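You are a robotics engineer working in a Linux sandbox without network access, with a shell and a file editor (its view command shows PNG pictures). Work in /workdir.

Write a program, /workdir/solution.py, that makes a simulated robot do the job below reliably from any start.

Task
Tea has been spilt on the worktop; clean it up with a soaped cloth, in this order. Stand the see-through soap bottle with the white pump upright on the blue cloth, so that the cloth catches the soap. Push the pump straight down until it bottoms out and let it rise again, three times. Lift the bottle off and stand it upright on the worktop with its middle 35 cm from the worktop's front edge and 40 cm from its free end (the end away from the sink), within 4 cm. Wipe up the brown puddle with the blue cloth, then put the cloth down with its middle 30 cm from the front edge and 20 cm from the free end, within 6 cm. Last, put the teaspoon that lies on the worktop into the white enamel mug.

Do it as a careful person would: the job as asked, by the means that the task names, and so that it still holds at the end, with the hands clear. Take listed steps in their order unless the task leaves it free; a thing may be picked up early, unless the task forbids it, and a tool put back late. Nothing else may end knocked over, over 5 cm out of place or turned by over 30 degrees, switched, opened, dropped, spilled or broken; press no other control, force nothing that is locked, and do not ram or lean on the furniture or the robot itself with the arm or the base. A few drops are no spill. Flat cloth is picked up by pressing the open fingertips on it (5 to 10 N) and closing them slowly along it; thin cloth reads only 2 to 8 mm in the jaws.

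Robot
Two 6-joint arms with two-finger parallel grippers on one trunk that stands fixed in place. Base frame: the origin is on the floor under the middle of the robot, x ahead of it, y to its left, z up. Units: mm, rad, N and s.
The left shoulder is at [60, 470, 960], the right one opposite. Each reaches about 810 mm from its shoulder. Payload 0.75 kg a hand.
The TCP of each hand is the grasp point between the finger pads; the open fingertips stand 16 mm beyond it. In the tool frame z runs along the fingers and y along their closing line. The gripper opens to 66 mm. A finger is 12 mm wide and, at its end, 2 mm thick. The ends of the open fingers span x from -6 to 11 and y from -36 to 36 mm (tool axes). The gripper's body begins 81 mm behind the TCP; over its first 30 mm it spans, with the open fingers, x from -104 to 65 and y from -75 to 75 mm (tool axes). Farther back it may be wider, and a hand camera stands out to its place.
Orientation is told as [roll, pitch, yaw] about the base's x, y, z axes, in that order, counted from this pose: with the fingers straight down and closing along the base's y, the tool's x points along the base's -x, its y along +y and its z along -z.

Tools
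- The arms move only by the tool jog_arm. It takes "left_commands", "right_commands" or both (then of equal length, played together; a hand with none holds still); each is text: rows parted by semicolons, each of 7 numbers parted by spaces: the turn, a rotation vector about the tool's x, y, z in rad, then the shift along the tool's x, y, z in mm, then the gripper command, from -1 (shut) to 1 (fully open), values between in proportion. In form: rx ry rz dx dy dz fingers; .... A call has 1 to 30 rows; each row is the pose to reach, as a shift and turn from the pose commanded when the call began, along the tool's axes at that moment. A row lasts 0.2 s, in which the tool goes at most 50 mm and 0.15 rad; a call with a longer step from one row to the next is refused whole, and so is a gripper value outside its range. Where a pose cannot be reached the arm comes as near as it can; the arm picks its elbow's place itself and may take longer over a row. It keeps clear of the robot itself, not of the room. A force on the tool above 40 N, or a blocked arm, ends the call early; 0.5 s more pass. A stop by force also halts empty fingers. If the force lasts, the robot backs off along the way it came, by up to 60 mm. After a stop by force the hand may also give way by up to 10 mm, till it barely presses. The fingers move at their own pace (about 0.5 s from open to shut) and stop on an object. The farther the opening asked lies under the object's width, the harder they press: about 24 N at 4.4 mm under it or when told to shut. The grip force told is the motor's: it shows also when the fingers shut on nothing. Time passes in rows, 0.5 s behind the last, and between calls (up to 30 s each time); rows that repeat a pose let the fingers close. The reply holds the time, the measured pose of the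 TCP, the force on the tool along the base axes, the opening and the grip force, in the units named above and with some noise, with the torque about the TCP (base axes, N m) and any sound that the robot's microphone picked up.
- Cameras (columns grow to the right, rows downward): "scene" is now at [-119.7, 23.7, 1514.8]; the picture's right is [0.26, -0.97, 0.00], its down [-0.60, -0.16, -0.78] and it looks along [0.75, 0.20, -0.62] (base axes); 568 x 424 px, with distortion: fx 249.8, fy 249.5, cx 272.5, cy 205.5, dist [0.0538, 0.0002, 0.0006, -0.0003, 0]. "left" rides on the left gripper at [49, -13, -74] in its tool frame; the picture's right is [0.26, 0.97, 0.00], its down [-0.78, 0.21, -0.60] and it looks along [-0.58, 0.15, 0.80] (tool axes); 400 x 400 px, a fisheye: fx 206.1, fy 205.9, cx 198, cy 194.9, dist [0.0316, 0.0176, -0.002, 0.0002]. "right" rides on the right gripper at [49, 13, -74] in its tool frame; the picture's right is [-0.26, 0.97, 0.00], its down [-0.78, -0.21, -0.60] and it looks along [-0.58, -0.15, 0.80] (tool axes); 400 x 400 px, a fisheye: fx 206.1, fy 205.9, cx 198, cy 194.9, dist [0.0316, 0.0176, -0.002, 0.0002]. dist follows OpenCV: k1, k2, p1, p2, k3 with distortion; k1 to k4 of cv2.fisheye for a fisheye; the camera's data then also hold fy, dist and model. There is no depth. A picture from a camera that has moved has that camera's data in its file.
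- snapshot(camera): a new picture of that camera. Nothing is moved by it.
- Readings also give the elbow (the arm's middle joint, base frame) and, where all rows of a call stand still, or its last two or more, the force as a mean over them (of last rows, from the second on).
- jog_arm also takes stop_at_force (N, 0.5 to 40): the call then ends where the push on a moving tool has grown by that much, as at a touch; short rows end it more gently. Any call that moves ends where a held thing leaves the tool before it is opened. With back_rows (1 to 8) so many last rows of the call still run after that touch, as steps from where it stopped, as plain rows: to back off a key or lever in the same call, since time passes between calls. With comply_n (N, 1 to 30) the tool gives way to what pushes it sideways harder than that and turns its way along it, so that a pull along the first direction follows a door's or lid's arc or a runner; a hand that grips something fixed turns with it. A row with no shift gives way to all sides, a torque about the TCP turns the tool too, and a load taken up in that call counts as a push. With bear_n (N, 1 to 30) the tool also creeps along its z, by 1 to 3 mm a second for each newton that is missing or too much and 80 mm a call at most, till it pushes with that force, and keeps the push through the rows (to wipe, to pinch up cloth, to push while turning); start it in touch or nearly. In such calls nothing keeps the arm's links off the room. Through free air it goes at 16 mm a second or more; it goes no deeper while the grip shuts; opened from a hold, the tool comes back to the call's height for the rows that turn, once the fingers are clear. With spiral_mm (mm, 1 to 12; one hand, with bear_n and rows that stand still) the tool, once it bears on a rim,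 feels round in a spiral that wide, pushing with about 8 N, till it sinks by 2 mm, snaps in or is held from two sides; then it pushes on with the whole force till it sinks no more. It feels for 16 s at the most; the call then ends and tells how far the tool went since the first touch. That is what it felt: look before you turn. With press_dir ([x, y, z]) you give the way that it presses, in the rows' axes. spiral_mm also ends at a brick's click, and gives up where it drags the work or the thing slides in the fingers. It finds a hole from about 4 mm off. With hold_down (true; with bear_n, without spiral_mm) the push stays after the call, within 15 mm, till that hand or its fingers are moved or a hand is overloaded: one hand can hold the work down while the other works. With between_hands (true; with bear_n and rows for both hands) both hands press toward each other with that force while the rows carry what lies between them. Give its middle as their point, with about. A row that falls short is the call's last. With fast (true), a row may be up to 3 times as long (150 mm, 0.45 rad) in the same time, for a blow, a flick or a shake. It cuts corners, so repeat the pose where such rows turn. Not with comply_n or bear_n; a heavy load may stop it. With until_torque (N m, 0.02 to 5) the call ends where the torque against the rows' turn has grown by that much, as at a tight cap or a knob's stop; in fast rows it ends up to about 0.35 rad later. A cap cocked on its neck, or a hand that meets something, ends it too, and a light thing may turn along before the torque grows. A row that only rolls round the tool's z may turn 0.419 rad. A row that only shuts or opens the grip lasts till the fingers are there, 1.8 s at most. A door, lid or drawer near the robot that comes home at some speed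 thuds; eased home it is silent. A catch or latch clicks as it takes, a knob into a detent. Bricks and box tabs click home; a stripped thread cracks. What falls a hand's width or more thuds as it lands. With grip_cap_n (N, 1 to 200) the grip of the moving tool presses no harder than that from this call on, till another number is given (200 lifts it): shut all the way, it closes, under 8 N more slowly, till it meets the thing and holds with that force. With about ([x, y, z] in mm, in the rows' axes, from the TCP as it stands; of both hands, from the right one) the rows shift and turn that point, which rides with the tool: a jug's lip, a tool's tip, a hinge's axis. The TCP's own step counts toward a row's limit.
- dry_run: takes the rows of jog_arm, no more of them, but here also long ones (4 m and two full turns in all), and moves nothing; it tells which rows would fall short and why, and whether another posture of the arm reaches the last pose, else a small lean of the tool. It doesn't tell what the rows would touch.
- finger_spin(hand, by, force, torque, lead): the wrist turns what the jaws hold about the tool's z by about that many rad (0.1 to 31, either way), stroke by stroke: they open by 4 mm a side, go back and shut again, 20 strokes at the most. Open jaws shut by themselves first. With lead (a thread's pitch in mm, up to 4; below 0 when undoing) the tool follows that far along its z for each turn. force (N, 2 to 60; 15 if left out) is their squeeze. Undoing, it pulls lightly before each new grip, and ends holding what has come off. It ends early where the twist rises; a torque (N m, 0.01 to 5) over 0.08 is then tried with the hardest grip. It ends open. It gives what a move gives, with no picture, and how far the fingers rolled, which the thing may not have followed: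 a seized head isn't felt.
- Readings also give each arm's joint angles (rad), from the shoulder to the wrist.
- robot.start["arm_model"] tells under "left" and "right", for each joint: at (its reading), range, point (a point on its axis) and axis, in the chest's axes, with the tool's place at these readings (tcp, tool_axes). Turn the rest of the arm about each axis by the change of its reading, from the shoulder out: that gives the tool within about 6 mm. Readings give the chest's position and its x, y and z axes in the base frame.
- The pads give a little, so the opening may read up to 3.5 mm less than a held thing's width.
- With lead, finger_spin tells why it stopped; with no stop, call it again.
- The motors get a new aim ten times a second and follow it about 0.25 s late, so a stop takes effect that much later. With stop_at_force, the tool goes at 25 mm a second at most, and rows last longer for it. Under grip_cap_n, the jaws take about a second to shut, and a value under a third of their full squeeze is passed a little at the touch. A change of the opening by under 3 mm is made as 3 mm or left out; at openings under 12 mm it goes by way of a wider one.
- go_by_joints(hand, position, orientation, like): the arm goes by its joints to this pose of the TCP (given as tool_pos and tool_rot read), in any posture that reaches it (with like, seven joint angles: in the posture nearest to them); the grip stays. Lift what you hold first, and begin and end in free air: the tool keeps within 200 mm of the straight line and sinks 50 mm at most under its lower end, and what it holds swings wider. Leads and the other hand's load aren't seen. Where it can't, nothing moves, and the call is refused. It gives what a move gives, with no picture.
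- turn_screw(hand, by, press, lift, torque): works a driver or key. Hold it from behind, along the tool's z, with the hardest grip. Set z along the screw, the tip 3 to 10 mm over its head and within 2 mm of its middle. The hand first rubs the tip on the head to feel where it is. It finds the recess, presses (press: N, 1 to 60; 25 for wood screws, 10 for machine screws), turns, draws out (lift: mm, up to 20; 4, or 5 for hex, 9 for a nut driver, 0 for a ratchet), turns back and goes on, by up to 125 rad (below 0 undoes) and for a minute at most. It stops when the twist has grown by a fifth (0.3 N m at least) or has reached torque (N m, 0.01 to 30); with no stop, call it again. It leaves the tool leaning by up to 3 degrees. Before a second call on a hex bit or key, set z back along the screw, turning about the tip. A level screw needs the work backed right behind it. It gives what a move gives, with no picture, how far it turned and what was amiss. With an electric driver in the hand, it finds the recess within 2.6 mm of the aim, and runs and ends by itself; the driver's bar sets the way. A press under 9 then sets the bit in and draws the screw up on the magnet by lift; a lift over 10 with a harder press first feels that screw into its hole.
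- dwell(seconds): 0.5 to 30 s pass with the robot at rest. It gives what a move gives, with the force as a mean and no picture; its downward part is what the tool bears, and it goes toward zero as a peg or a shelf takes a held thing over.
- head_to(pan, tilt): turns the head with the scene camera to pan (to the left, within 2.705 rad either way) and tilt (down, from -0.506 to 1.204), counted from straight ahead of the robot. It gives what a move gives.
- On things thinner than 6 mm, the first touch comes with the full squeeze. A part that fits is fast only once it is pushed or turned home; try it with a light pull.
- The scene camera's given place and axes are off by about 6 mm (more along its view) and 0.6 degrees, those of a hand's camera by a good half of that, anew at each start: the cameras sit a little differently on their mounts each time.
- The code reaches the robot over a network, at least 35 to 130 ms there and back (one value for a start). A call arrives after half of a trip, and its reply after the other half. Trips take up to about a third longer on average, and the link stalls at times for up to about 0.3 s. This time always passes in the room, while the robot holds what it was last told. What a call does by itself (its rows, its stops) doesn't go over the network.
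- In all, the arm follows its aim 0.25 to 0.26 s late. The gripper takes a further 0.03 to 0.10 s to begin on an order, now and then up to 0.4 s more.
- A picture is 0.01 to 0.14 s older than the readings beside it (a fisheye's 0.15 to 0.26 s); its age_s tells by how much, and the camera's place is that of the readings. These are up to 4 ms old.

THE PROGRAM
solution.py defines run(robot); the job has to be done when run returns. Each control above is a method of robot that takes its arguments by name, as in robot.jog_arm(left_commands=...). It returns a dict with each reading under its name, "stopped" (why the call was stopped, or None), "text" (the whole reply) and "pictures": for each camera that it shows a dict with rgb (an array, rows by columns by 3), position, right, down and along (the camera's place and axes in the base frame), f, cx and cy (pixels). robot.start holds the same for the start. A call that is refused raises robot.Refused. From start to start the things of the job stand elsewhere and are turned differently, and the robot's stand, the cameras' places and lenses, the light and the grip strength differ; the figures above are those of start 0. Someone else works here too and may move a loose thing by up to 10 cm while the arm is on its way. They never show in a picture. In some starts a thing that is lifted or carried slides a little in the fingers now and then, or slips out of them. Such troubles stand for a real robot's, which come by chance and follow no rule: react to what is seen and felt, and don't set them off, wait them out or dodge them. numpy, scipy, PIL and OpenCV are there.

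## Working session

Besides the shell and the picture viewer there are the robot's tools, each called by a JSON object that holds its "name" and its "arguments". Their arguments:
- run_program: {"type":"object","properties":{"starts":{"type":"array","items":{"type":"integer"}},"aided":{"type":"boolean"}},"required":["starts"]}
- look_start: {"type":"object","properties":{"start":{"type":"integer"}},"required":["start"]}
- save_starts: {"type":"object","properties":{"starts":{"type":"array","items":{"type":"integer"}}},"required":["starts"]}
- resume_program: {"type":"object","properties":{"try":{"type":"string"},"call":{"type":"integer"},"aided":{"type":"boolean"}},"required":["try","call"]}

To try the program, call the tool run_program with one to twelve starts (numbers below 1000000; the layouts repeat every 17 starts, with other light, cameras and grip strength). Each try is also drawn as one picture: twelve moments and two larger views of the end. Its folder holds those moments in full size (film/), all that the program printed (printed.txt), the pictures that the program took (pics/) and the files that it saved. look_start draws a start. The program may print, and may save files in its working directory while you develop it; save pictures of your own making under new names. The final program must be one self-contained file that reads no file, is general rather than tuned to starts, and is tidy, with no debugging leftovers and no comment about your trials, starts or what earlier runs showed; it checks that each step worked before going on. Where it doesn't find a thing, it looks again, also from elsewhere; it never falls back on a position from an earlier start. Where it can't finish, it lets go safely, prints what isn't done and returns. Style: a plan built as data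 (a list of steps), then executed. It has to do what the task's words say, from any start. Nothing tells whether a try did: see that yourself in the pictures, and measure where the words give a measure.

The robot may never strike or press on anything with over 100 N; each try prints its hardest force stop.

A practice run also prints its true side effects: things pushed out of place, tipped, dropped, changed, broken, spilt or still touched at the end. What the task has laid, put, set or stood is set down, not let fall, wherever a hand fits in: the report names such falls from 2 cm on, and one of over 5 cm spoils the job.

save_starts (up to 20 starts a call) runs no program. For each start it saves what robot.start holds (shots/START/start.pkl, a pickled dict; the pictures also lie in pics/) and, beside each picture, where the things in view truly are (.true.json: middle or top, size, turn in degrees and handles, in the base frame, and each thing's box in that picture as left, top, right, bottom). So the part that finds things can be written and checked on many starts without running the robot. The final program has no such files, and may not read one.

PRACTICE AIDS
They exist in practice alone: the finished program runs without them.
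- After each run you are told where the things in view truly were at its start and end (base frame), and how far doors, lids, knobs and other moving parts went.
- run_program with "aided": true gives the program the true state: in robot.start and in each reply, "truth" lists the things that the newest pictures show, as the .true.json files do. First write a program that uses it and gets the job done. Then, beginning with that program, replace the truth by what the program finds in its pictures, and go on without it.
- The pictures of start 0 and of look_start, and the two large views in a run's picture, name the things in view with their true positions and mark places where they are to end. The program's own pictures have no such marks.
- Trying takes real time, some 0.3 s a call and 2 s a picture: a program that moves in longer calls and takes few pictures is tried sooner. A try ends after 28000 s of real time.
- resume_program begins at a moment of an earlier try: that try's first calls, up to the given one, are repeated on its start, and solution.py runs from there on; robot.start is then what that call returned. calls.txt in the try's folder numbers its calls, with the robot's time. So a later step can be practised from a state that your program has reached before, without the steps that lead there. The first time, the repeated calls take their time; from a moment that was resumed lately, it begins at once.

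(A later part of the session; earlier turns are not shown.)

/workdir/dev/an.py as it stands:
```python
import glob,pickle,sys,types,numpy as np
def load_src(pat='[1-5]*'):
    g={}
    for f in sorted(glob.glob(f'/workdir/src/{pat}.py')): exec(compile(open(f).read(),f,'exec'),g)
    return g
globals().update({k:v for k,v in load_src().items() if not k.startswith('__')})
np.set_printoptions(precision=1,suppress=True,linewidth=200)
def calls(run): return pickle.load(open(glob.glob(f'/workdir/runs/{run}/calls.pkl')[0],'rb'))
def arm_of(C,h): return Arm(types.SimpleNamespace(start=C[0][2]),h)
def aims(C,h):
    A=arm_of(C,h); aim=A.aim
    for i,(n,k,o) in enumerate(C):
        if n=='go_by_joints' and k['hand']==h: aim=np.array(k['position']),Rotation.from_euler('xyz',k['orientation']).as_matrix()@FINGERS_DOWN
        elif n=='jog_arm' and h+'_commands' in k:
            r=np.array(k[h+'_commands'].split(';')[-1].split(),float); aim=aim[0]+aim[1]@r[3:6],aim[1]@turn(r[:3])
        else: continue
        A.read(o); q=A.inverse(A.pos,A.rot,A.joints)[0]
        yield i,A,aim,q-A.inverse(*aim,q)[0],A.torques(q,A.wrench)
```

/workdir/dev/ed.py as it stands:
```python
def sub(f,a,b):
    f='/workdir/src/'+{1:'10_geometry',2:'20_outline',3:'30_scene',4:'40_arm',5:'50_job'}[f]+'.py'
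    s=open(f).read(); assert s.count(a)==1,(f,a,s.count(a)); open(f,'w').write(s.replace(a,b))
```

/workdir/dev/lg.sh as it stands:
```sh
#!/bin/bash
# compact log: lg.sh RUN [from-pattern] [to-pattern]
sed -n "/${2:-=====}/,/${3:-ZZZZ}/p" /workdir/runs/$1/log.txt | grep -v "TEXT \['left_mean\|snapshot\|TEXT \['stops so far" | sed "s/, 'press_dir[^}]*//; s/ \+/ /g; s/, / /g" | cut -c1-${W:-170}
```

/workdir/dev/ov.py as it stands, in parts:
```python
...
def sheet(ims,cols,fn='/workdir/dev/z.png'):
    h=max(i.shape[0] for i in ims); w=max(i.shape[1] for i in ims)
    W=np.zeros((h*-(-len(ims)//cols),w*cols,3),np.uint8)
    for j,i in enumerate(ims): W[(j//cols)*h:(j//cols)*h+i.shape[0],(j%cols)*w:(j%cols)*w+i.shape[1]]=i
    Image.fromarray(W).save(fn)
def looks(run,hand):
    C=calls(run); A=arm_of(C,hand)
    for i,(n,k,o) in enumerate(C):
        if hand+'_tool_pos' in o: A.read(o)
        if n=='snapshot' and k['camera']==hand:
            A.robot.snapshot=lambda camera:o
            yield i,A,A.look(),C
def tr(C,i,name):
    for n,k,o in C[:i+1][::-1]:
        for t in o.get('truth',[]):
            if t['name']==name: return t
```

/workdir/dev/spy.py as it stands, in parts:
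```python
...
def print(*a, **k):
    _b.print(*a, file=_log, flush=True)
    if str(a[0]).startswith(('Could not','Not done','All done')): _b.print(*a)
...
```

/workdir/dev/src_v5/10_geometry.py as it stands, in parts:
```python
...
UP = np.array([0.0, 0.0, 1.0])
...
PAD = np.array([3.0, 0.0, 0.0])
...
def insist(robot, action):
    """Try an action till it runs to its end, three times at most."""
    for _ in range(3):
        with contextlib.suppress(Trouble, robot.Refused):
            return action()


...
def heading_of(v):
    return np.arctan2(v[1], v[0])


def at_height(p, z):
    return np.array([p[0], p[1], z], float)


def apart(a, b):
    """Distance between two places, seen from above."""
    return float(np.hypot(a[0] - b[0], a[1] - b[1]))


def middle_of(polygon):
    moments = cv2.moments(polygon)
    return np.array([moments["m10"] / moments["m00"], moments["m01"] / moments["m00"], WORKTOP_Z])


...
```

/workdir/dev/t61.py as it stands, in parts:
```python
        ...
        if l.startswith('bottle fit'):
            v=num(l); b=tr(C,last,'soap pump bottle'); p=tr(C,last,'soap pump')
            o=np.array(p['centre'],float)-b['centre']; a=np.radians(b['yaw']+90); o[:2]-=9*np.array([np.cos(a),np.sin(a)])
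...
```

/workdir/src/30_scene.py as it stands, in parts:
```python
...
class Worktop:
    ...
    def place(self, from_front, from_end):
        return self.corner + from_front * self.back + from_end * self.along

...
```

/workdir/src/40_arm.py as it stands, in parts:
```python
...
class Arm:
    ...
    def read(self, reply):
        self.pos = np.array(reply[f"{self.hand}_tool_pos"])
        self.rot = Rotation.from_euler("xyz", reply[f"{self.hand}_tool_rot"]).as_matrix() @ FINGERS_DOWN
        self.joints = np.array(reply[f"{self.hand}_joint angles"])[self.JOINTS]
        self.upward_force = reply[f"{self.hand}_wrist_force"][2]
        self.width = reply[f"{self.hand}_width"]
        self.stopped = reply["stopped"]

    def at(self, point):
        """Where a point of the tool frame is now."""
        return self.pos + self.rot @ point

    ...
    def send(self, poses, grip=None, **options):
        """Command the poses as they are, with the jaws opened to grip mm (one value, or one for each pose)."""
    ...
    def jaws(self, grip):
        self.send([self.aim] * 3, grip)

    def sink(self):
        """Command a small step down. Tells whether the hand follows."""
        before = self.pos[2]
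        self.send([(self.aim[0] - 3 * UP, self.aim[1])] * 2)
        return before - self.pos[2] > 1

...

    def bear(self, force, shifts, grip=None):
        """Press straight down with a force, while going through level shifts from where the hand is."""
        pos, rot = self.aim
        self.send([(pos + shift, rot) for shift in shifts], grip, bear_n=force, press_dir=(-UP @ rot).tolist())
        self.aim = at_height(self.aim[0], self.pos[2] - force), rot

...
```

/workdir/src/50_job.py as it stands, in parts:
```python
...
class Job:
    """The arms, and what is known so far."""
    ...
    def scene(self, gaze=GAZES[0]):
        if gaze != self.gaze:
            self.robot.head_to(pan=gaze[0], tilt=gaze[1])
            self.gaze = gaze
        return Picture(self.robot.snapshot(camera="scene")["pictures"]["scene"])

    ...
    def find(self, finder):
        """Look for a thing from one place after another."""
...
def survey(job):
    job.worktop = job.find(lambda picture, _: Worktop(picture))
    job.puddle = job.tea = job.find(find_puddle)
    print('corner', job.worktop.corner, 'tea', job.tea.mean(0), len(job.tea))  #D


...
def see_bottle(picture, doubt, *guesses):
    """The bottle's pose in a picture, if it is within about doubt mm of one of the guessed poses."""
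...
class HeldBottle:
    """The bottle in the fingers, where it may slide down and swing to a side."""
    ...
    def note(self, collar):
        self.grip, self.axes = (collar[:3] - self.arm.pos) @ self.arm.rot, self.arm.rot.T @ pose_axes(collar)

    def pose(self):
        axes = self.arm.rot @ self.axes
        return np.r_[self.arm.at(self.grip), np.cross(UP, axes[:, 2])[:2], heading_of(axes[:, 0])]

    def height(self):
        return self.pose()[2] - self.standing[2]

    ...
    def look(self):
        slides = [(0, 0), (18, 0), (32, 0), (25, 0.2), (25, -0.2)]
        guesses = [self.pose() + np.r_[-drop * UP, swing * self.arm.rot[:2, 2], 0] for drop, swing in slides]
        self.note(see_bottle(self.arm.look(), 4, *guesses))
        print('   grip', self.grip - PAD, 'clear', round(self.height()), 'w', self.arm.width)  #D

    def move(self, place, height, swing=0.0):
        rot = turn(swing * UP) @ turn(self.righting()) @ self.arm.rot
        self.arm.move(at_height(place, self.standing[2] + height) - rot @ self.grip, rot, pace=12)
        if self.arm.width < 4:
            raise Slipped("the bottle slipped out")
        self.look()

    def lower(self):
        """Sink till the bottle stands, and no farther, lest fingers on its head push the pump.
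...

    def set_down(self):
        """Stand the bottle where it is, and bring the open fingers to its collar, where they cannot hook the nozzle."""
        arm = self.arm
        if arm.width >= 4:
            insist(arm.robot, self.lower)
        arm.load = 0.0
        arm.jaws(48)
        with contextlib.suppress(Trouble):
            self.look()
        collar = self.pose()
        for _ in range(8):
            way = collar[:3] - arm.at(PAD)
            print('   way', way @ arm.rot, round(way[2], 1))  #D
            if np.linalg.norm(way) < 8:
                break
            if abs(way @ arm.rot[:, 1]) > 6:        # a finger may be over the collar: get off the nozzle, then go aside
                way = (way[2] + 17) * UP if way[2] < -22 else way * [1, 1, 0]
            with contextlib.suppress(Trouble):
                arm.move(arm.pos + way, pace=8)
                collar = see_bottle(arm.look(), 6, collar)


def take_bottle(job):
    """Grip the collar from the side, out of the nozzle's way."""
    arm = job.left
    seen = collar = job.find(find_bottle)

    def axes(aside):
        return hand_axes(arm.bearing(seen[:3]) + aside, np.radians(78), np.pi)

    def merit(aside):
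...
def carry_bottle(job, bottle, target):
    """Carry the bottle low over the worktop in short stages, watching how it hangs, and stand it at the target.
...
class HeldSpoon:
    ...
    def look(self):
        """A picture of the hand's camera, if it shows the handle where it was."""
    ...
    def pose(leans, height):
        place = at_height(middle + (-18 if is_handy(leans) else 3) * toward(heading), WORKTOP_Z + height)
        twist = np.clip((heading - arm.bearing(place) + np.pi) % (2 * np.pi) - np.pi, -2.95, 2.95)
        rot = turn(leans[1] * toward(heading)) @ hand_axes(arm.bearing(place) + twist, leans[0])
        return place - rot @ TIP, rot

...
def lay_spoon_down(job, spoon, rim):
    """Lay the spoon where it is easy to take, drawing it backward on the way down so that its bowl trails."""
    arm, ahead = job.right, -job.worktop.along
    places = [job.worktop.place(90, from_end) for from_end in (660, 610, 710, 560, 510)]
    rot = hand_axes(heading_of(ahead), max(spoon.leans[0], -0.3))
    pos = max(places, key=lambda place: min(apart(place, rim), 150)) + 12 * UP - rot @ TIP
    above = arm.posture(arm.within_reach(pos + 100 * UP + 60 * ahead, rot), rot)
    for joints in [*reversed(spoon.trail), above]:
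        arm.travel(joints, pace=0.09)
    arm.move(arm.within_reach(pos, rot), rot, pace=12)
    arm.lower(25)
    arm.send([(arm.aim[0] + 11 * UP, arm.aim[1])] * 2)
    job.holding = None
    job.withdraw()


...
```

```bash
cd /workdir/dev; cat > t69.py <<'E'
from ov import *
run=sys.argv[1]; want=eval(sys.argv[2]); ims=[]
for i,A,P,C in looks(run,'left'):
    if i in want:
        im=P.rgb.copy(); im=np.clip((im/255.)**0.6*255,0,255).astype(np.uint8); cv2.putText(im,str(i),(3,14),0,.5,(255,255,0),1); ims.append(im)
        b=tr(C,i,'soap pump bottle'); p=tr(C,i,'soap pump'); print(i,b['centre'],b['tilt'],b['yaw'],p['centre'],p['now'],A.pos,np.degrees(heading_of(A.rot[:,2])).round(),A.rot[2].round(2).tolist(),A.camera_error)
    if i>max(want): break
sheet(ims,4)
E
python t69.py 030_start226 "[14,15,18,30,39,49,54]"
```

```text
camera [ 2.9 -1.4 -4.3] 0.59
15 [450.0, 20.0, 991.0] 0 90.0 [441.0, 20.0, 1104.0] -0.0 [ 448.4   21.6 1067.4] -83.0 [0.98, -0.05, -0.2] [ 2.9 -1.4 -4.3]
18 [413.0, 28.0, 1006.0] 18 95.0 [439.0, 24.0, 1116.0] -0.0 [ 448.7   20.5 1101.7] -83.0 [0.98, -0.05, -0.21] [ 2.9 -1.4 -4.3]
30 [453.0, 265.0, 1013.0] 8 136.0 [462.0, 263.0, 1126.0] -0.0 [ 472.9  267.9 1113.5] -41.0 [0.94, -0.24, -0.25] [ 2.9 -1.4 -4.3]
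39 [449.0, 261.0, 996.0] 5 136.0 [452.0, 255.0, 1109.0] -0.0 [ 471.9  266.1 1097.1] -41.0 [0.94, -0.24, -0.24] [ 2.9 -1.4 -4.3]
49 [448.0, 260.0, 994.0] 3 139.0 [448.0, 252.0, 1107.0] -0.0 [ 468.3  264.7 1095.1] -42.0 [0.97, -0.21, -0.14] [ 2.9 -1.4 -4.3]
54 [449.0, 260.0, 994.0] 2 140.0 [448.0, 252.0, 1107.0] -0.0 [ 466.9  264.6 1096.8] -42.0 [0.98, -0.21, -0.07] [ 2.9 -1.4 -4.3]
```

View /workdir/dev/z.png

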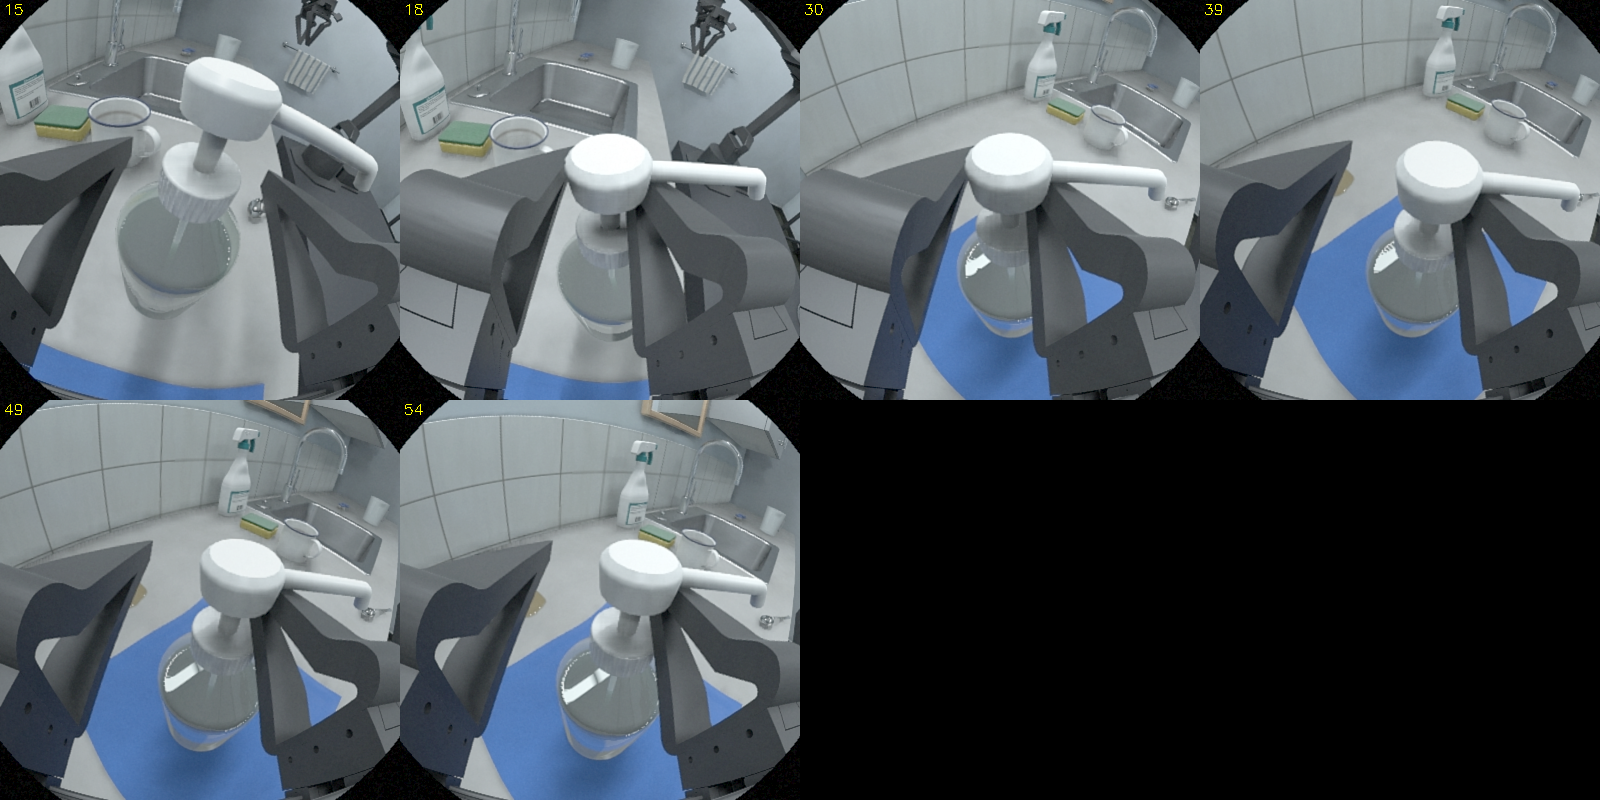

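```bash
cd /workdir/dev; python - <<'E'
from ed import sub
s=open('/workdir/src/50_job.py').read()
a=s.index('    def set_down'); b=s.index('def take_bottle')
sub(5,s[a:b],'''    def set_down(self):
        """Stand the bottle where it is, and bring the open fingers to its collar, where they cannot hook the nozzle.

        A finger may lie in the neck over the collar, so they go aside before they sink.
        """
        arm = self.arm
        if arm.width >= 4:
            insist(arm.robot, self.lower)
        arm.load = 0.0
        arm.jaws(48)
        with contextlib.suppress(Trouble):
            self.look()
        collar = self.pose()
        for _ in range(5):
            way = collar[:3] - arm.at(PAD)
            print('   way', way @ arm.rot, round(way[2], 1))  #D
            if np.linalg.norm(way) < 10:
                break
            with contextlib.suppress(Trouble):
                arm.move(arm.pos + at_height(way, max(way[2], 0)), pace=8)
                if arm.lower(arm.at(PAD)[2] - collar[2] - 4):
                    arm.ease(8)
                collar = see_bottle(arm.look(), 6, collar)


''')
sub(5,"    arm.send([(arm.aim[0] + 11 * UP, arm.aim[1])] * 2)\n","    arm.ease(11)\n")
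sub(4,'''    def bear(self,''','''    def ease(self, by):
        """Command a step up, to take the push off what the hand rests on."""
        self.send([(self.aim[0] + by * UP, self.aim[1])] * 2)

    def bear(self,''')
E
cat > e12.py <<'E'

def run(robot):
    job = Job(robot); survey(job); arm = job.left
    middle = middle_of(job.find(find_cloth)); goal = job.worktop.place(350, 400)
    real_lower = HeldBottle.lower
    def early_lower(self):
        arm.move(arm.pos - 3 * UP)
        while self.height() > (13 if k == 1 else 8): arm.sink()
    for k, target in enumerate([middle + [30, 10, 0], middle + [30, -40, 0], middle + [60, 10, 0], goal - [30, -20, 0], goal]):
        n = len(_calls); early = k in (1, 3)
        HeldBottle.lower = early_lower if early else real_lower
        try:
            bottle = take_bottle(job)
            arm.load = 0.0; arm.jaws(44); arm.move(arm.pos + (22, 25)[k % 2] * UP, pace=8); arm.jaws(0); arm.load = 5.0
            bottle.note(bottle.standing)
            n = len(_calls)
            carry_bottle(job, bottle, target + job.scene_error)
        except Trouble as e:
            print('Could not', str(e)[:40]); insist(robot, job.withdraw)
        job.scene()
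        T = [(o.get('left_width'), t, p, o.get('left_wrist_force', [0, 0, 0])[2]) for _, kk, o in _calls[n:] for t in o.get('truth', []) if t['name'] == 'soap pump bottle' for p in o['truth'] if p['name'] == 'soap pump']
        i = next(i for i, t in enumerate(T) if t[0] and t[0] > 40)
        held = ([t for t in T[:i] if t[0]] or T)[-1]
        print('STAT', k, 'early' if early else 'full ', 'w', held[0], 'gap', held[1]['centre'][2] - T[-1][1]['centre'][2], 'moved', round(apart(held[1]['centre'], T[-1][1]['centre'])),
              'tilt', max(t[1]['tilt'] for t in T[i:]), 'pump', max(t[2]['now'] for t in T), 'Fz', max(t[3] for t in T), 'stops', sum(bool(o.get('stopped')) for _, _, o in _calls[n:]), 'calls', len(_calls) - n)
        if T[-1][1]['tilt'] > 30: break
E
./mk.sh e12
```

```text
(no output)
```

{"name": "run_program", "arguments": {"starts": [226,219,44,218], "aided": true}}

```text
start 226: the program ran to its end; ended at 409 s after 249 calls; force stops 0; side effects: none; picture: runs/031_start226/film.png
truly, at the start (base frame, mm): soap pump bottle middle [450.0, 20.0, 991.0], turned 90.0 degrees; microfibre cloth middle [446.0, 241.0, 913.0], its own corners [[589.0, 115.0, 913.0], [575.0, 374.0, 913.0], [312.0, 363.0, 913.0], [327.0, 104.0, 914.0]], 100% lying open; soap pump middle [441.0, 20.0, 1104.0], slid to -0.0 (shut 0.0, open 13.0); left sink unit worktop top [588.0, 93.0, 910.0], turned -90.0 degrees; teaspoon middle [320.0, -161.0, 917.0], turned 59.0 degrees; enamel mug middle [559.0, -152.0, 950.0], turned 162.0 degrees
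truly, at the end (base frame, mm): soap pump bottle middle [624.0, 75.0, 991.0], turned 163.0 degrees; microfibre cloth middle [446.0, 241.0, 913.0], its own corners [[589.0, 115.0, 913.0], [575.0, 374.0, 913.0], [312.0, 363.0, 913.0], [327.0, 104.0, 914.0]], 100% lying open; soap pump middle [621.0, 66.0, 1104.0], slid to -0.0 (shut 0.0, open 13.0); left sink unit worktop top [588.0, 93.0, 910.0], turned -90.0 degrees; teaspoon middle [320.0, -161.0, 917.0], turned 59.0 degrees; enamel mug middle [559.0, -152.0, 950.0], turned 162.0 degrees
truly, parts that move: soap pump slides from 0 (shut) to 13 (open) mm: -0 at the start, -0 to -0 on the way, -0 at the end; glass cleaner trigger turns from 0 (shut) to 20 (open) degrees: -0 at the start, -0 to -0 on the way, -0 at the end

start 219: the program ran to its end; ended at 424 s after 282 calls; force stops 0; side effects: none; picture: runs/031_start219/film.png
truly, at the start (base frame, mm): soap pump bottle middle [450.0, -30.0, 991.0], turned 90.0 degrees; microfibre cloth middle [446.0, 191.0, 913.0], its own corners [[589.0, 65.0, 913.0], [575.0, 324.0, 913.0], [312.0, 313.0, 913.0], [327.0, 54.0, 914.0]], 100% lying open; soap pump middle [441.0, -30.0, 1104.0], slid to -0.0 (shut 0.0, open 13.0); left sink unit worktop top [588.0, 43.0, 910.0], turned -90.0 degrees; teaspoon middle [387.0, -112.0, 917.0], turned -11.0 degrees; enamel mug middle [552.0, -223.0, 950.0], turned -162.0 degrees
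truly, at the end (base frame, mm): soap pump bottle middle [626.0, 21.0, 991.0], turned 177.0 degrees; microfibre cloth middle [446.0, 191.0, 913.0], its own corners [[589.0, 65.0, 913.0], [575.0, 324.0, 913.0], [312.0, 313.0, 913.0], [327.0, 54.0, 914.0]], 100% lying open; soap pump middle [626.0, 12.0, 1104.0], slid to -0.0 (shut 0.0, open 13.0); left sink unit worktop top [588.0, 43.0, 910.0], turned -90.0 degrees; teaspoon middle [387.0, -112.0, 917.0], turned -11.0 degrees; enamel mug middle [552.0, -223.0, 950.0], turned -162.0 degrees
truly, parts that move: soap pump slides from 0 (shut) to 13 (open) mm: -0 at the start, -0 to 0.3 on the way, -0 at the end; glass cleaner trigger turns from 0 (shut) to 20 (open) degrees: -0 at the start, -0 to -0 on the way, -0 at the end

start 44: the program ran to its end; ended at 411 s after 267 calls; force stops 0; side effects: none; picture: runs/031_start44/film.png
truly, at the start (base frame, mm): soap pump bottle middle [450.0, 20.0, 991.0], turned 90.0 degrees; microfibre cloth middle [446.0, 241.0, 913.0], its own corners [[589.0, 115.0, 913.0], [575.0, 374.0, 913.0], [312.0, 363.0, 913.0], [327.0, 104.0, 914.0]], 100% lying open; soap pump middle [441.0, 20.0, 1104.0], slid to -0.0 (shut 0.0, open 13.0); left sink unit worktop top [588.0, 93.0, 910.0], turned -90.0 degrees; teaspoon middle [377.0, -199.0, 917.0], turned -54.0 degrees; enamel mug middle [538.0, -123.0, 950.0], turned -173.0 degrees
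truly, at the end (base frame, mm): soap pump bottle middle [629.0, 67.0, 991.0], turned 163.0 degrees; microfibre cloth middle [446.0, 241.0, 913.0], its own corners [[589.0, 115.0, 913.0], [575.0, 374.0, 913.0], [312.0, 363.0, 913.0], [327.0, 104.0, 914.0]], 100% lying open; soap pump middle [627.0, 59.0, 1104.0], slid to -0.0 (shut 0.0, open 13.0); left sink unit worktop top [588.0, 93.0, 910.0], turned -90.0 degrees; teaspoon middle [377.0, -199.0, 917.0], turned -54.0 degrees; enamel mug middle [538.0, -123.0, 950.0], turned -173.0 degrees
truly, parts that move: soap pump slides from 0 (shut) to 13 (open) mm: -0 at the start, -0 to -0 on the way, -0 at the end; glass cleaner trigger turns from 0 (shut) to 20 (open) degrees: -0 at the start, -0 to -0 on the way, -0 at the end

start 218: the program ran to its end; ended at 426 s after 280 calls; force stops 0; side effects: none; picture: runs/031_start218/film.png
truly, at the start (base frame, mm): soap pump bottle middle [500.0, 70.0, 991.0], turned 90.0 degrees; microfibre cloth middle [496.0, 291.0, 913.0], its own corners [[639.0, 165.0, 913.0], [625.0, 424.0, 913.0], [362.0, 413.0, 913.0], [377.0, 154.0, 914.0]], 100% lying open; soap pump middle [491.0, 70.0, 1104.0], slid to -0.0 (shut 0.0, open 13.0); left sink unit worktop top [638.0, 143.0, 910.0], turned -90.0 degrees; teaspoon middle [396.0, -146.0, 917.0], turned 136.0 degrees; enamel mug middle [600.0, -119.0, 950.0], turned -98.0 degrees
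truly, at the end (base frame, mm): soap pump bottle middle [699.0, 136.0, 991.0], turned 176.0 degrees; microfibre cloth middle [496.0, 291.0, 913.0], its own corners [[639.0, 165.0, 913.0], [625.0, 424.0, 913.0], [362.0, 413.0, 913.0], [377.0, 154.0, 914.0]], 100% lying open; soap pump middle [699.0, 127.0, 1104.0], slid to -0.0 (shut 0.0, open 13.0); left sink unit worktop top [638.0, 143.0, 910.0], turned -90.0 degrees; teaspoon middle [396.0, -146.0, 917.0], turned 136.0 degrees; enamel mug middle [600.0, -119.0, 950.0], turned -98.0 degrees
truly, parts that move: soap pump slides from 0 (shut) to 13 (open) mm: -0 at the start, -0 to -0 on the way, -0 at the end; glass cleaner trigger turns from 0 (shut) to 20 (open) degrees: -0 at the start, -0 to -0 on the way, -0 at the end
```

```bash
cd /workdir/dev; for s in 226 219 44 218; do echo == $s; grep -h "STAT\|   way" ../runs/031_start$s/log.txt | sed 's/\.\([0-9]\)[0-9]*/.\1/g' | awk '/way/{gsub(/[][]/," "); printf "(%d,%d,%d) ",$2,$3,$4; next}{print "| " $0}'; done
```

```text
== 226
(-20,-2,8) (-12,3,2) (-5,-1,2) | STAT 0 full  w 22.7 gap 0.0 moved 2 tilt 0 pump -0.0 Fz 7.4 stops 0 calls 36
(-21,0,2) (-23,16,0) (-17,18,7) (-10,1,5) (-3,1,-3) | STAT 1 early w 23.4 gap 11.0 moved 40 tilt 17 pump -0.0 Fz 8.3 stops 0 calls 40
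(-23,9,5) (-14,2,4) (-2,1,-1) | STAT 2 full  w 23.4 gap 1.0 moved 7 tilt 1 pump -0.0 Fz 8.0 stops 0 calls 40
(-23,-1,0) (-9,-1,3) (-2,2,0) | STAT 3 early w 23.6 gap 7.0 moved 50 tilt 10 pump -0.0 Fz 5.6 stops 0 calls 35
(-21,-1,8) (-3,4,0) | STAT 4 full  w 24.1 gap 0.0 moved 2 tilt 0 pump -0.0 Fz 5.3 stops 0 calls 29
== 219
(-19,17,4) (-17,13,4) (-14,-8,7) (-12,-3,2) (-2,2,-1) | STAT 0 full  w 20.4 gap 0.0 moved 13 tilt 4 pump -0.0 Fz 8.1 stops 0 calls 48
(-24,13,1) (-24,19,3) (-23,15,5) (-20,7,11) (-21,0,0) | STAT 1 early w 23.4 gap 15.0 moved 63 tilt 16 pump -0.0 Fz 5.7 stops 0 calls 45
(-30,1,4) (-19,0,9) (-3,1,-5) | STAT 2 full  w 24.9 gap 0.0 moved 3 tilt 0 pump -0.0 Fz 7.1 stops 0 calls 42
(-29,10,9) (-27,15,17) (-24,12,14) (-3,8,-1) | STAT 3 early w 24.0 gap 15.0 moved 58 tilt 18 pump -0.0 Fz 5.9 stops 0 calls 45
(-25,-1,10) (-2,-2,-1) | STAT 4 full  w 24.3 gap 1.0 moved 1 tilt 0 pump 0.3 Fz 8.7 stops 0 calls 31
== 44
(-20,8,5) (-10,-6,3) (-3,1,-1) | STAT 0 full  w 23.0 gap 1.0 moved 2 tilt 2 pump -0.0 Fz 7.7 stops 0 calls 36
(-24,0,4) (-22,13,-4) (-14,-1,5) (-13,-3,1) (-11,1,0) | STAT 1 early w 23.6 gap 11.0 moved 13 tilt 17 pump -0.0 Fz 7.6 stops 0 calls 47
(-25,0,1) (-15,1,6) (-9,0,-2) | STAT 2 full  w 23.6 gap 0.0 moved 1 tilt 0 pump -0.0 Fz 7.0 stops 0 calls 33
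(-26,14,1) (-22,15,6) (-17,13,10) (-15,0,1) (-13,0,0) | STAT 3 early w 23.6 gap 10.0 moved 48 tilt 16 pump -0.0 Fz 7.1 stops 0 calls 49
(-21,0,6) (-13,1,1) (-3,0,1) | STAT 4 full  w 23.6 gap 0.0 moved 1 tilt 0 pump -0.0 Fz 4.3 stops 0 calls 33
== 218
(-15,-16,7) (-14,6,-14) (-6,-2,0) | STAT 0 full  w 7.7 gap 1.0 moved 11 tilt 5 pump -0.0 Fz 5.1 stops 0 calls 35
(-24,17,4) (-22,11,4) (-22,0,7) (-24,7,7) (-20,6,6) | STAT 1 early w 25.6 gap 13.0 moved 51 tilt 16 pump -0.0 Fz 4.6 stops 0 calls 48
(-21,0,1) (-12,1,6) (-2,0,0) | STAT 2 full  w 24.4 gap 0.0 moved 2 tilt 0 pump -0.0 Fz 7.3 stops 0 calls 36
(-29,1,9) (-25,-1,1) (-18,0,7) (-19,0,0) (-9,0,3) | STAT 3 early w 26.9 gap 9.0 moved 2 tilt 3 pump -0.0 Fz 5.5 stops 0 calls 45
(-100,13,23) (-93,-2,10) (-92,0,12) (-90,-7,9) (-89,0,9) | STAT 4 full  w 7.9 gap 13.0 moved 14 tilt 13 pump -0.0 Fz 7.3 stops 0 calls 44
```

```bash
cd /workdir/dev; W=110 ./lg.sh 031_start218 "STAT 3" "STAT 4" | grep -v "miss\|in hand" | sed -n '8,44p'
```

```text
bottle fit [ 656.77 162.49 1085.48] [ -1. -2. 264.] 0.37
 #229 t354.6 L jog6 [656.1 162.5 1084.0] F [-8.5 3.4 2.2] w 65.9 
bottle fit [ 656. 162.11 1082.76] [ -5. -3. 260.] 0.32
 #231 t356.8 L jog4 [655.6 165.2 1077.3] F [0.2 -1.1 5.4] w 65.9 
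bottle fit [ 656.64 164.32 1082.46] [ -2. -2. 264.] 0.34
scene error [23.94 16.46 0. ]
 #233 t359.1 L jog3 [655.9 165.7 1077.0] F [-3.0 -1.5 4.4] w 30.5 
 #234 t360.7 L jog3 [656.1 165.8 1076.7] F [-0.7 -0.8 4.5] w 44.5 
 #235 t362.3 L jog5 [657.7 166.4 1096.2] F [2.9 -1.0 -8.6] w 44.5 
 #236 t363.7 L jog3 [657.5 166.9 1097.4] F [9.7 -3.9 0.2] w 7.9 
 #237 t365.3 L jog5 [656.4 167.1 1135.7] F [3.2 -2.3 -9.9] w 7.9 
bottle fit [ 657.9 159.52 1121.69] [ -2. -2. -97.] 0.24
 grip [-16.12 3.07 8.64] clear 39 w 7.9
 #239 t370.5 L jog6 [680.5 144.3 1136.7] F [-20.9 9.0 -5.0] w 7.9 
bottle fit [ 680.98 140.87 1123.48] [ -0. -0. -88.] 0.25
 grip [-15.86 2.05 4.14] clear 41 w 7.9
 #241 t375.5 L jog5 [690.8 140.9 1111.4] F [-20.4 8.0 -2.9] w 7.9 
bottle fit [ 690.36 121.97 1012.21] [ -5. -2. -63.] 0.25
 grip [-100.24 13.42 23.7 ] clear -70 w 7.9
 #243 t380.3 L jog3 [691.7 142.1 1105.9] F [2.7 -0.3 1.3] w 7.9 
 #244 t381.7 L jog3 [691.6 141.9 1104.9] F [2.1 -0.4 1.4] w 48.0 
bottle fit [695.11 133.11 978.32] [ -8. -9. -53.] 0.11
 way [-100.24 13.42 23.7 ] -102.0
 #246 t386.8 L jog5 [689.4 121.8 1098.2] F [-17.8 9.8 0.0] w 48.0 
 #247 t387.8 L jog2 [689.8 121.5 1098.1] F [-4.8 3.7 3.4] w 48.0 
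 #248 t388.8 L jog2 [689.9 121.3 1098.1] F [2.0 0.9 4.2] w 48.0 
 #249 t389.8 L jog2 [690.0 121.3 1097.8] F [2.2 0.9 4.9] w 48.0 
 #250 t390.7 L jog2 [690.1 121.4 1096.8] F [-14.0 7.9 1.1] w 48.0 
bottle fit [695.49 126.09 990.28] [ 3. -2. -60.] 0.1
 way [-93.25 -2.68 10.44] -93.9
 #252 t392.7 L jog3 [692.0 124.6 1096.7] F [15.1 -6.3 -0.4] w 48.1 
 #253 t393.7 L jog2 [691.5 125.1 1096.3] F [10.7 -5.3 -1.0] w 48.1 
 #254 t394.7 L jog2 [691.3 125.1 1096.4] F [8.3 -2.3 0.9] w 48.1 
 #255 t395.7 L jog2 [691.2 125.0 1096.6] F [5.2 -2.5 1.7] w 48.1 
 #256 t396.6 L jog2 [691.2 125.1 1096.4] F [-2.1 1.6 -2.2] w 48.1 
bottle fit [697.11 126.06 984.46] [ 2. -1. -58.] 0.1
 way [-92.71 0.87 12.24] -93.5
```

```bash
cd /workdir; ls; ls dev; wc -l src/*; cat dev/final.sh dev/mk.sh
```

```text
__pycache__
dev
pics
runs
shots
solution.py
src
start0
an.py
e1.py
e10.py
e11.py
e12.py
e2.py
e3.py
e4.py
e5.py
e6.py
e7.py
e8.py
e9.py
ed.py
ends.png
ends.py
final.sh
final_v1.py
final_v2.py
fing.py
fit.py
lg.sh
lib.py
m0.png
m12.png
m6.png
mk.sh
mont.py
mot.py
muglooks.pkl
mugs.pkl
near.pkl
near_r.pkl
ov.py
pump.py
sm.sh
spy.py
src_v1
src_v2
src_v3
src_v4
src_v5
summ.py
t1.py
t10.py
t11.py
t12.py
t13.py
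t14.py
t2.py
t20.py
t21.py
t22.py
t23.py
t24.py
t25.py
t26.py
t27.py
t28.py
t29.py
t3.py
t30.py
t31.py
t32.py
t33.py
t34.py
t35.py
t36.py
t37.py
t38.py
t4.py
t40.py
t41.py
t42.py
t43.py
t44.py
t45.py
t46.py
t47.py
t48.py
t48a.py
t49.py
t5.py
t50.py
t51.py
t52.py
t53.py
t54.py
t55.py
t56.py
t57.py
t58.py
t59.py
t6.py
t60.py
t61.py
t62.py
t63.py
t64.py
t65.py
t66.py
t67.py
t68.py
t69.py
t7.py
t8.py
t9.py
tilts.pkl
tr.py
vis.py
wiped.py
z.png
z2.png
z3.png
  128 src/10_geometry.py
   95 src/20_outline.py
  267 src/30_scene.py
  187 src/40_arm.py
  586 src/50_job.py
 1263 total
#!/bin/bash
cd /workdir; cat src/[1-5]*.py | grep -v '#D$' > solution.py; python -m py_compile solution.py
#!/bin/bash
cd /workdir; cat src/[1-5]*.py ${1:+dev/$1.py} dev/spy.py > solution.py; python -m py_compile solution.py
```

```bash
cd /workdir; cat src/40_arm.py
```

```text
# ---------------------------------------------------------------- the arms

class Arm:
    """One arm: its kinematics, its readings and moves that allow for its joints' friction."""

    JOINTS = [0, 1, 3, 4, 5, 6]
    SPARE = 25.0                                                # near full stretch, friction reads as a great force
    SINKING_FORCE = 2.0                                         # what friction reads as while the hand sinks
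    STIFFNESS = np.array([1000.0, 195, 300, 200, 200, 200])     # N m per rad

    def __init__(self, robot, hand):
        self.robot, self.hand = robot, hand
        model = robot.start["arm_model"][hand]
        chest, chest_axes = np.array(robot.start["chest position"]), np.array(robot.start["chest axes"])
        self.zero, self.limits = (np.array(model[key])[self.JOINTS] for key in ("at", "range"))
        self.pivots = np.array(model["point"])[self.JOINTS] @ chest_axes + chest
        self.axles = np.array([unit(a) for a in np.array(model["axis"])[self.JOINTS] @ chest_axes])
        self.zero_pos = np.array(model["tcp"]) @ chest_axes + chest
        self.zero_rot = Rotation.from_matrix((np.array(model["tool_axes"]) @ chest_axes).T).as_matrix()
        self.shoulder, elbow, wrist = self.pivots[[1, 2, 4]]
        self.arm_length = np.linalg.norm(elbow - self.shoulder) + np.linalg.norm(wrist - elbow)
        self.hand_length = np.linalg.norm(self.zero_pos - wrist)
        self.read(robot.start)
        self.aim, self.grip = (self.pos, self.rot), self.width      # what was last commanded
        self.camera_error = None
        self.load = 0.0                                             # weight of what is held, in N

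    def read(self, reply):
        self.pos = np.array(reply[f"{self.hand}_tool_pos"])
        self.rot = Rotation.from_euler("xyz", reply[f"{self.hand}_tool_rot"]).as_matrix() @ FINGERS_DOWN
        self.joints = np.array(reply[f"{self.hand}_joint angles"])[self.JOINTS]
        self.upward_force = reply[f"{self.hand}_wrist_force"][2]
        self.width = reply[f"{self.hand}_width"]
        self.stopped = reply["stopped"]

    def at(self, point):
        """Where a point of the tool frame is now."""
        return self.pos + self.rot @ point

    def forward(self, joints):
        """Position and axes of the tool, and the joints' pivots and axles."""
        rot, shift, pivots, axles = np.eye(3), np.zeros(3), [], []
        for pivot, axle, angle in zip(self.pivots, self.axles, joints - self.zero):
            pivots.append(rot @ pivot + shift)
            axles.append(rot @ axle)
            step = turn(axle * angle)
            shift, rot = shift + rot @ (pivot - step @ pivot), rot @ step
        return rot @ self.zero_pos + shift, rot @ self.zero_rot, np.array(pivots), np.array(axles)

    def inverse(self, pos, rot, joints):
        """Joint angles near the given ones for a pose, and by how many mm they miss it."""
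        for _ in range(40):
            now, axes, pivots, axles = self.forward(joints)
            error = np.r_[pos - now, 200 * turn_between(axes, rot)]
            if np.linalg.norm(error) < 0.05:
                break
            jacobian = np.vstack([np.cross(axles, now - pivots).T, 200 * axles.T])
            step = np.linalg.solve(jacobian.T @ jacobian + 25 * np.eye(6), jacobian.T @ error)
            joints = np.clip(joints + step * min(1, 0.3 / np.abs(step).max()), *self.limits.T)
        return joints, np.linalg.norm(error)

    def posture(self, pos, rot):
        """Joint angles that reach a pose with the wrist bent the same way as at rest."""
        waist = self.zero[0] + (self.bearing(pos) - self.bearing(self.zero_pos)) * self.axles[0, 2]
        upper = self.inverse(pos, rot, np.array([waist, 0.2, 1.5, 0, 0.8, 0]))[0][:3]
        for forearm, roll in itertools.product((0, 1.5, -1.5), (0, 2, -2)):
            joints, miss = self.inverse(pos, rot, np.r_[upper, forearm, 0.8, roll])
            if miss < 1 and joints[4] > 0:
                return joints
        raise Trouble(f"the {self.hand} arm cannot reach there")

    def bearing(self, place):
        return heading_of(np.asarray(place) - self.shoulder)

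    def spare_reach(self, pos, rot):
        return self.arm_length - np.linalg.norm(pos - self.hand_length * rot[:, 2] - self.shoulder)

    def within_reach(self, pos, rot):
        """The place, drawn toward the shoulder on its level as far as the arm needs to reach it."""
        wrist = pos - self.hand_length * rot[:, 2] - self.shoulder
        most = np.sqrt(max((self.arm_length - self.SPARE) ** 2 - wrist[2] ** 2, 0))
        return pos - max(np.hypot(*wrist[:2]) - most, 0) * toward(heading_of(wrist))

    def leaning(self, place, least=0.1):
        """Axes of the hand, leaning outward no more than is needed to bring the fingertips to a place."""
        for lean in np.arange(least, 0.95, 0.02):
            rot = hand_axes(self.bearing(place), lean)
            if self.spare_reach(place - rot @ TIP, rot) > self.SPARE:
                break
        return rot

    def lags(self, joints):
        """How far each joint rests from its command after turning forward, and after turning back."""
        pos, _, pivots, axles = self.forward(joints)
        sag = np.cross(axles, pos - pivots) @ (-self.load * UP) / 1000 / self.STIFFNESS
        return (sag + np.array([-4, 1, -2, -6, -4, -5]) / 1000,
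                sag + np.array([4, 0.068 * apart(pos, self.shoulder), 15, 4, 7, 5]) / 1000)

    def send(self, poses, grip=None, **options):
        """Command the poses as they are, with the jaws opened to grip mm (one value, or one for each pose)."""
        rows, last = [], self.aim
        for (pos, rot), self.grip in zip(poses, np.broadcast_to(self.grip if grip is None else grip, len(poses))):
            spin = turn_between(last[1], rot)
            count = int(max(np.linalg.norm(pos - last[0]) / 45, np.linalg.norm(spin) / 0.14)) + 1
            rows += [(last[0] + (pos - last[0]) * k / count, turn(spin * k / count) @ last[1], self.grip)
                     for k in range(1, count + 1)]
            last = pos, rot
        for first in range(0, len(rows), 30):
            (pos, rot), batch = self.aim, rows[first:first + 30]
            numbers = [(*turn_between(rot, r) @ rot, *(p - pos) @ rot, np.clip(2 * g / OPEN - 1, -1, 1))
                       for p, r, g in batch]
            text = "; ".join(" ".join(f"{v:.4f}" for v in row) for row in numbers)
            self.read(self.robot.jog_arm(**{f"{self.hand}_commands": text}, **options))
            self.aim = batch[-1][:2]
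            if self.stopped:
                self.aim = self.pos, self.rot
                raise (Slipped if "left the tool" in self.stopped else Trouble)(self.stopped)

    def follow(self, poses, grip=None):
        """Go through poses in free air, commanding each joint as far beyond as friction will hold it back."""
        joints = self.inverse(self.pos, self.rot, self.joints)[0]
        lag = np.clip(joints - self.inverse(*self.aim, joints)[0], -0.15, 0.15)
        commands = []
        for pos, rot in poses:
            ahead, miss = self.inverse(pos, rot, joints)
            if miss > 25:
                raise Trouble(f"the {self.hand} arm cannot go that way")
            change, joints = ahead - joints, ahead
            lag += np.clip(np.where(change > 0, *self.lags(joints)) - lag, -10 * abs(change), 10 * abs(change))
            commands.append(self.forward(joints - lag)[:2])
        self.send(commands + commands[-1:] * 2, grip)
        self.aim = self.forward(self.inverse(self.pos, self.rot, self.joints)[0] - lag)[:2]
        if np.linalg.norm(self.pos - poses[-1][0]) > 25:
            raise Trouble(f"the {self.hand} arm did not get where it was sent")

    def move(self, pos, rot=None, pace=25, grip=None):
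        """Go along a straight line, pace mm a row."""
        spin = turn_between(self.rot, self.rot if rot is None else rot)
        count = int(max(np.linalg.norm(pos - self.pos), 250 * np.linalg.norm(spin)) / pace) + 1
        self.follow([(self.pos + (pos - self.pos) * k / count, turn(spin * k / count) @ self.rot)
                     for k in range(1, count + 1)], grip)
        print('     miss', self.pos - pos)  #D

    def travel(self, joints, grip=None, pace=0.11):
        """Turn all joints evenly to a posture, pace rad a row at most."""
        count = int(np.abs((joints - self.joints) * [1.5, 1.5, 1.5, 1, 1, 1]).max() / pace) + 1
        self.follow([self.forward(between)[:2] for between in np.linspace(self.joints, joints, count + 1)[1:]], grip)
        print('     miss', self.pos - self.forward(joints)[0])  #D

    def jaws(self, grip):
        self.send([self.aim] * 3, grip)

    def sink(self):
        """Command a small step down. Tells whether the hand follows."""
        before = self.pos[2]
        self.send([(self.aim[0] - 3 * UP, self.aim[1])] * 2)
        return before - self.pos[2] > 1

    def lower(self, most):
        """Sink till the hand, or what it holds, rests on something. Tells whether it does."""
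        floor, slack = self.pos[2] - most, 2        # friction may swallow the first steps
        while self.pos[2] > floor:
            slack = 0 if self.sink() else slack - 1
            if slack < 0:
                return True
        return False

    def ease(self, by):
        """Command a step up, to take the push off what the hand rests on."""
        self.send([(self.aim[0] + by * UP, self.aim[1])] * 2)

    def bear(self, force, shifts, grip=None):
        """Press straight down with a force, while going through level shifts from where the hand is."""
        pos, rot = self.aim
        self.send([(pos + shift, rot) for shift in shifts], grip, bear_n=force, press_dir=(-UP @ rot).tolist())
        self.aim = at_height(self.aim[0], self.pos[2] - force), rot

    def look(self):
        """A picture of the hand's camera, its place corrected by where it sees the fingertips."""
        data = self.robot.snapshot(camera=self.hand)["pictures"][self.hand]
        if self.camera_error is None:
            fingers = [(*(part @ self.rot.T for part in parts), shade) for *parts, shade in finger_outline(self.width)]
            pose, _ = fit_outline(Picture(data), lambda eye: fingers, np.r_[self.pos, 0, 0, 0], [4, 4, 4, 0, 0, 0])
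            self.camera_error = (pose[:3] - self.pos) @ self.rot
            print('camera', self.camera_error, round(_, 2))  #D
        return Picture(data, -self.rot @ self.camera_error)
```

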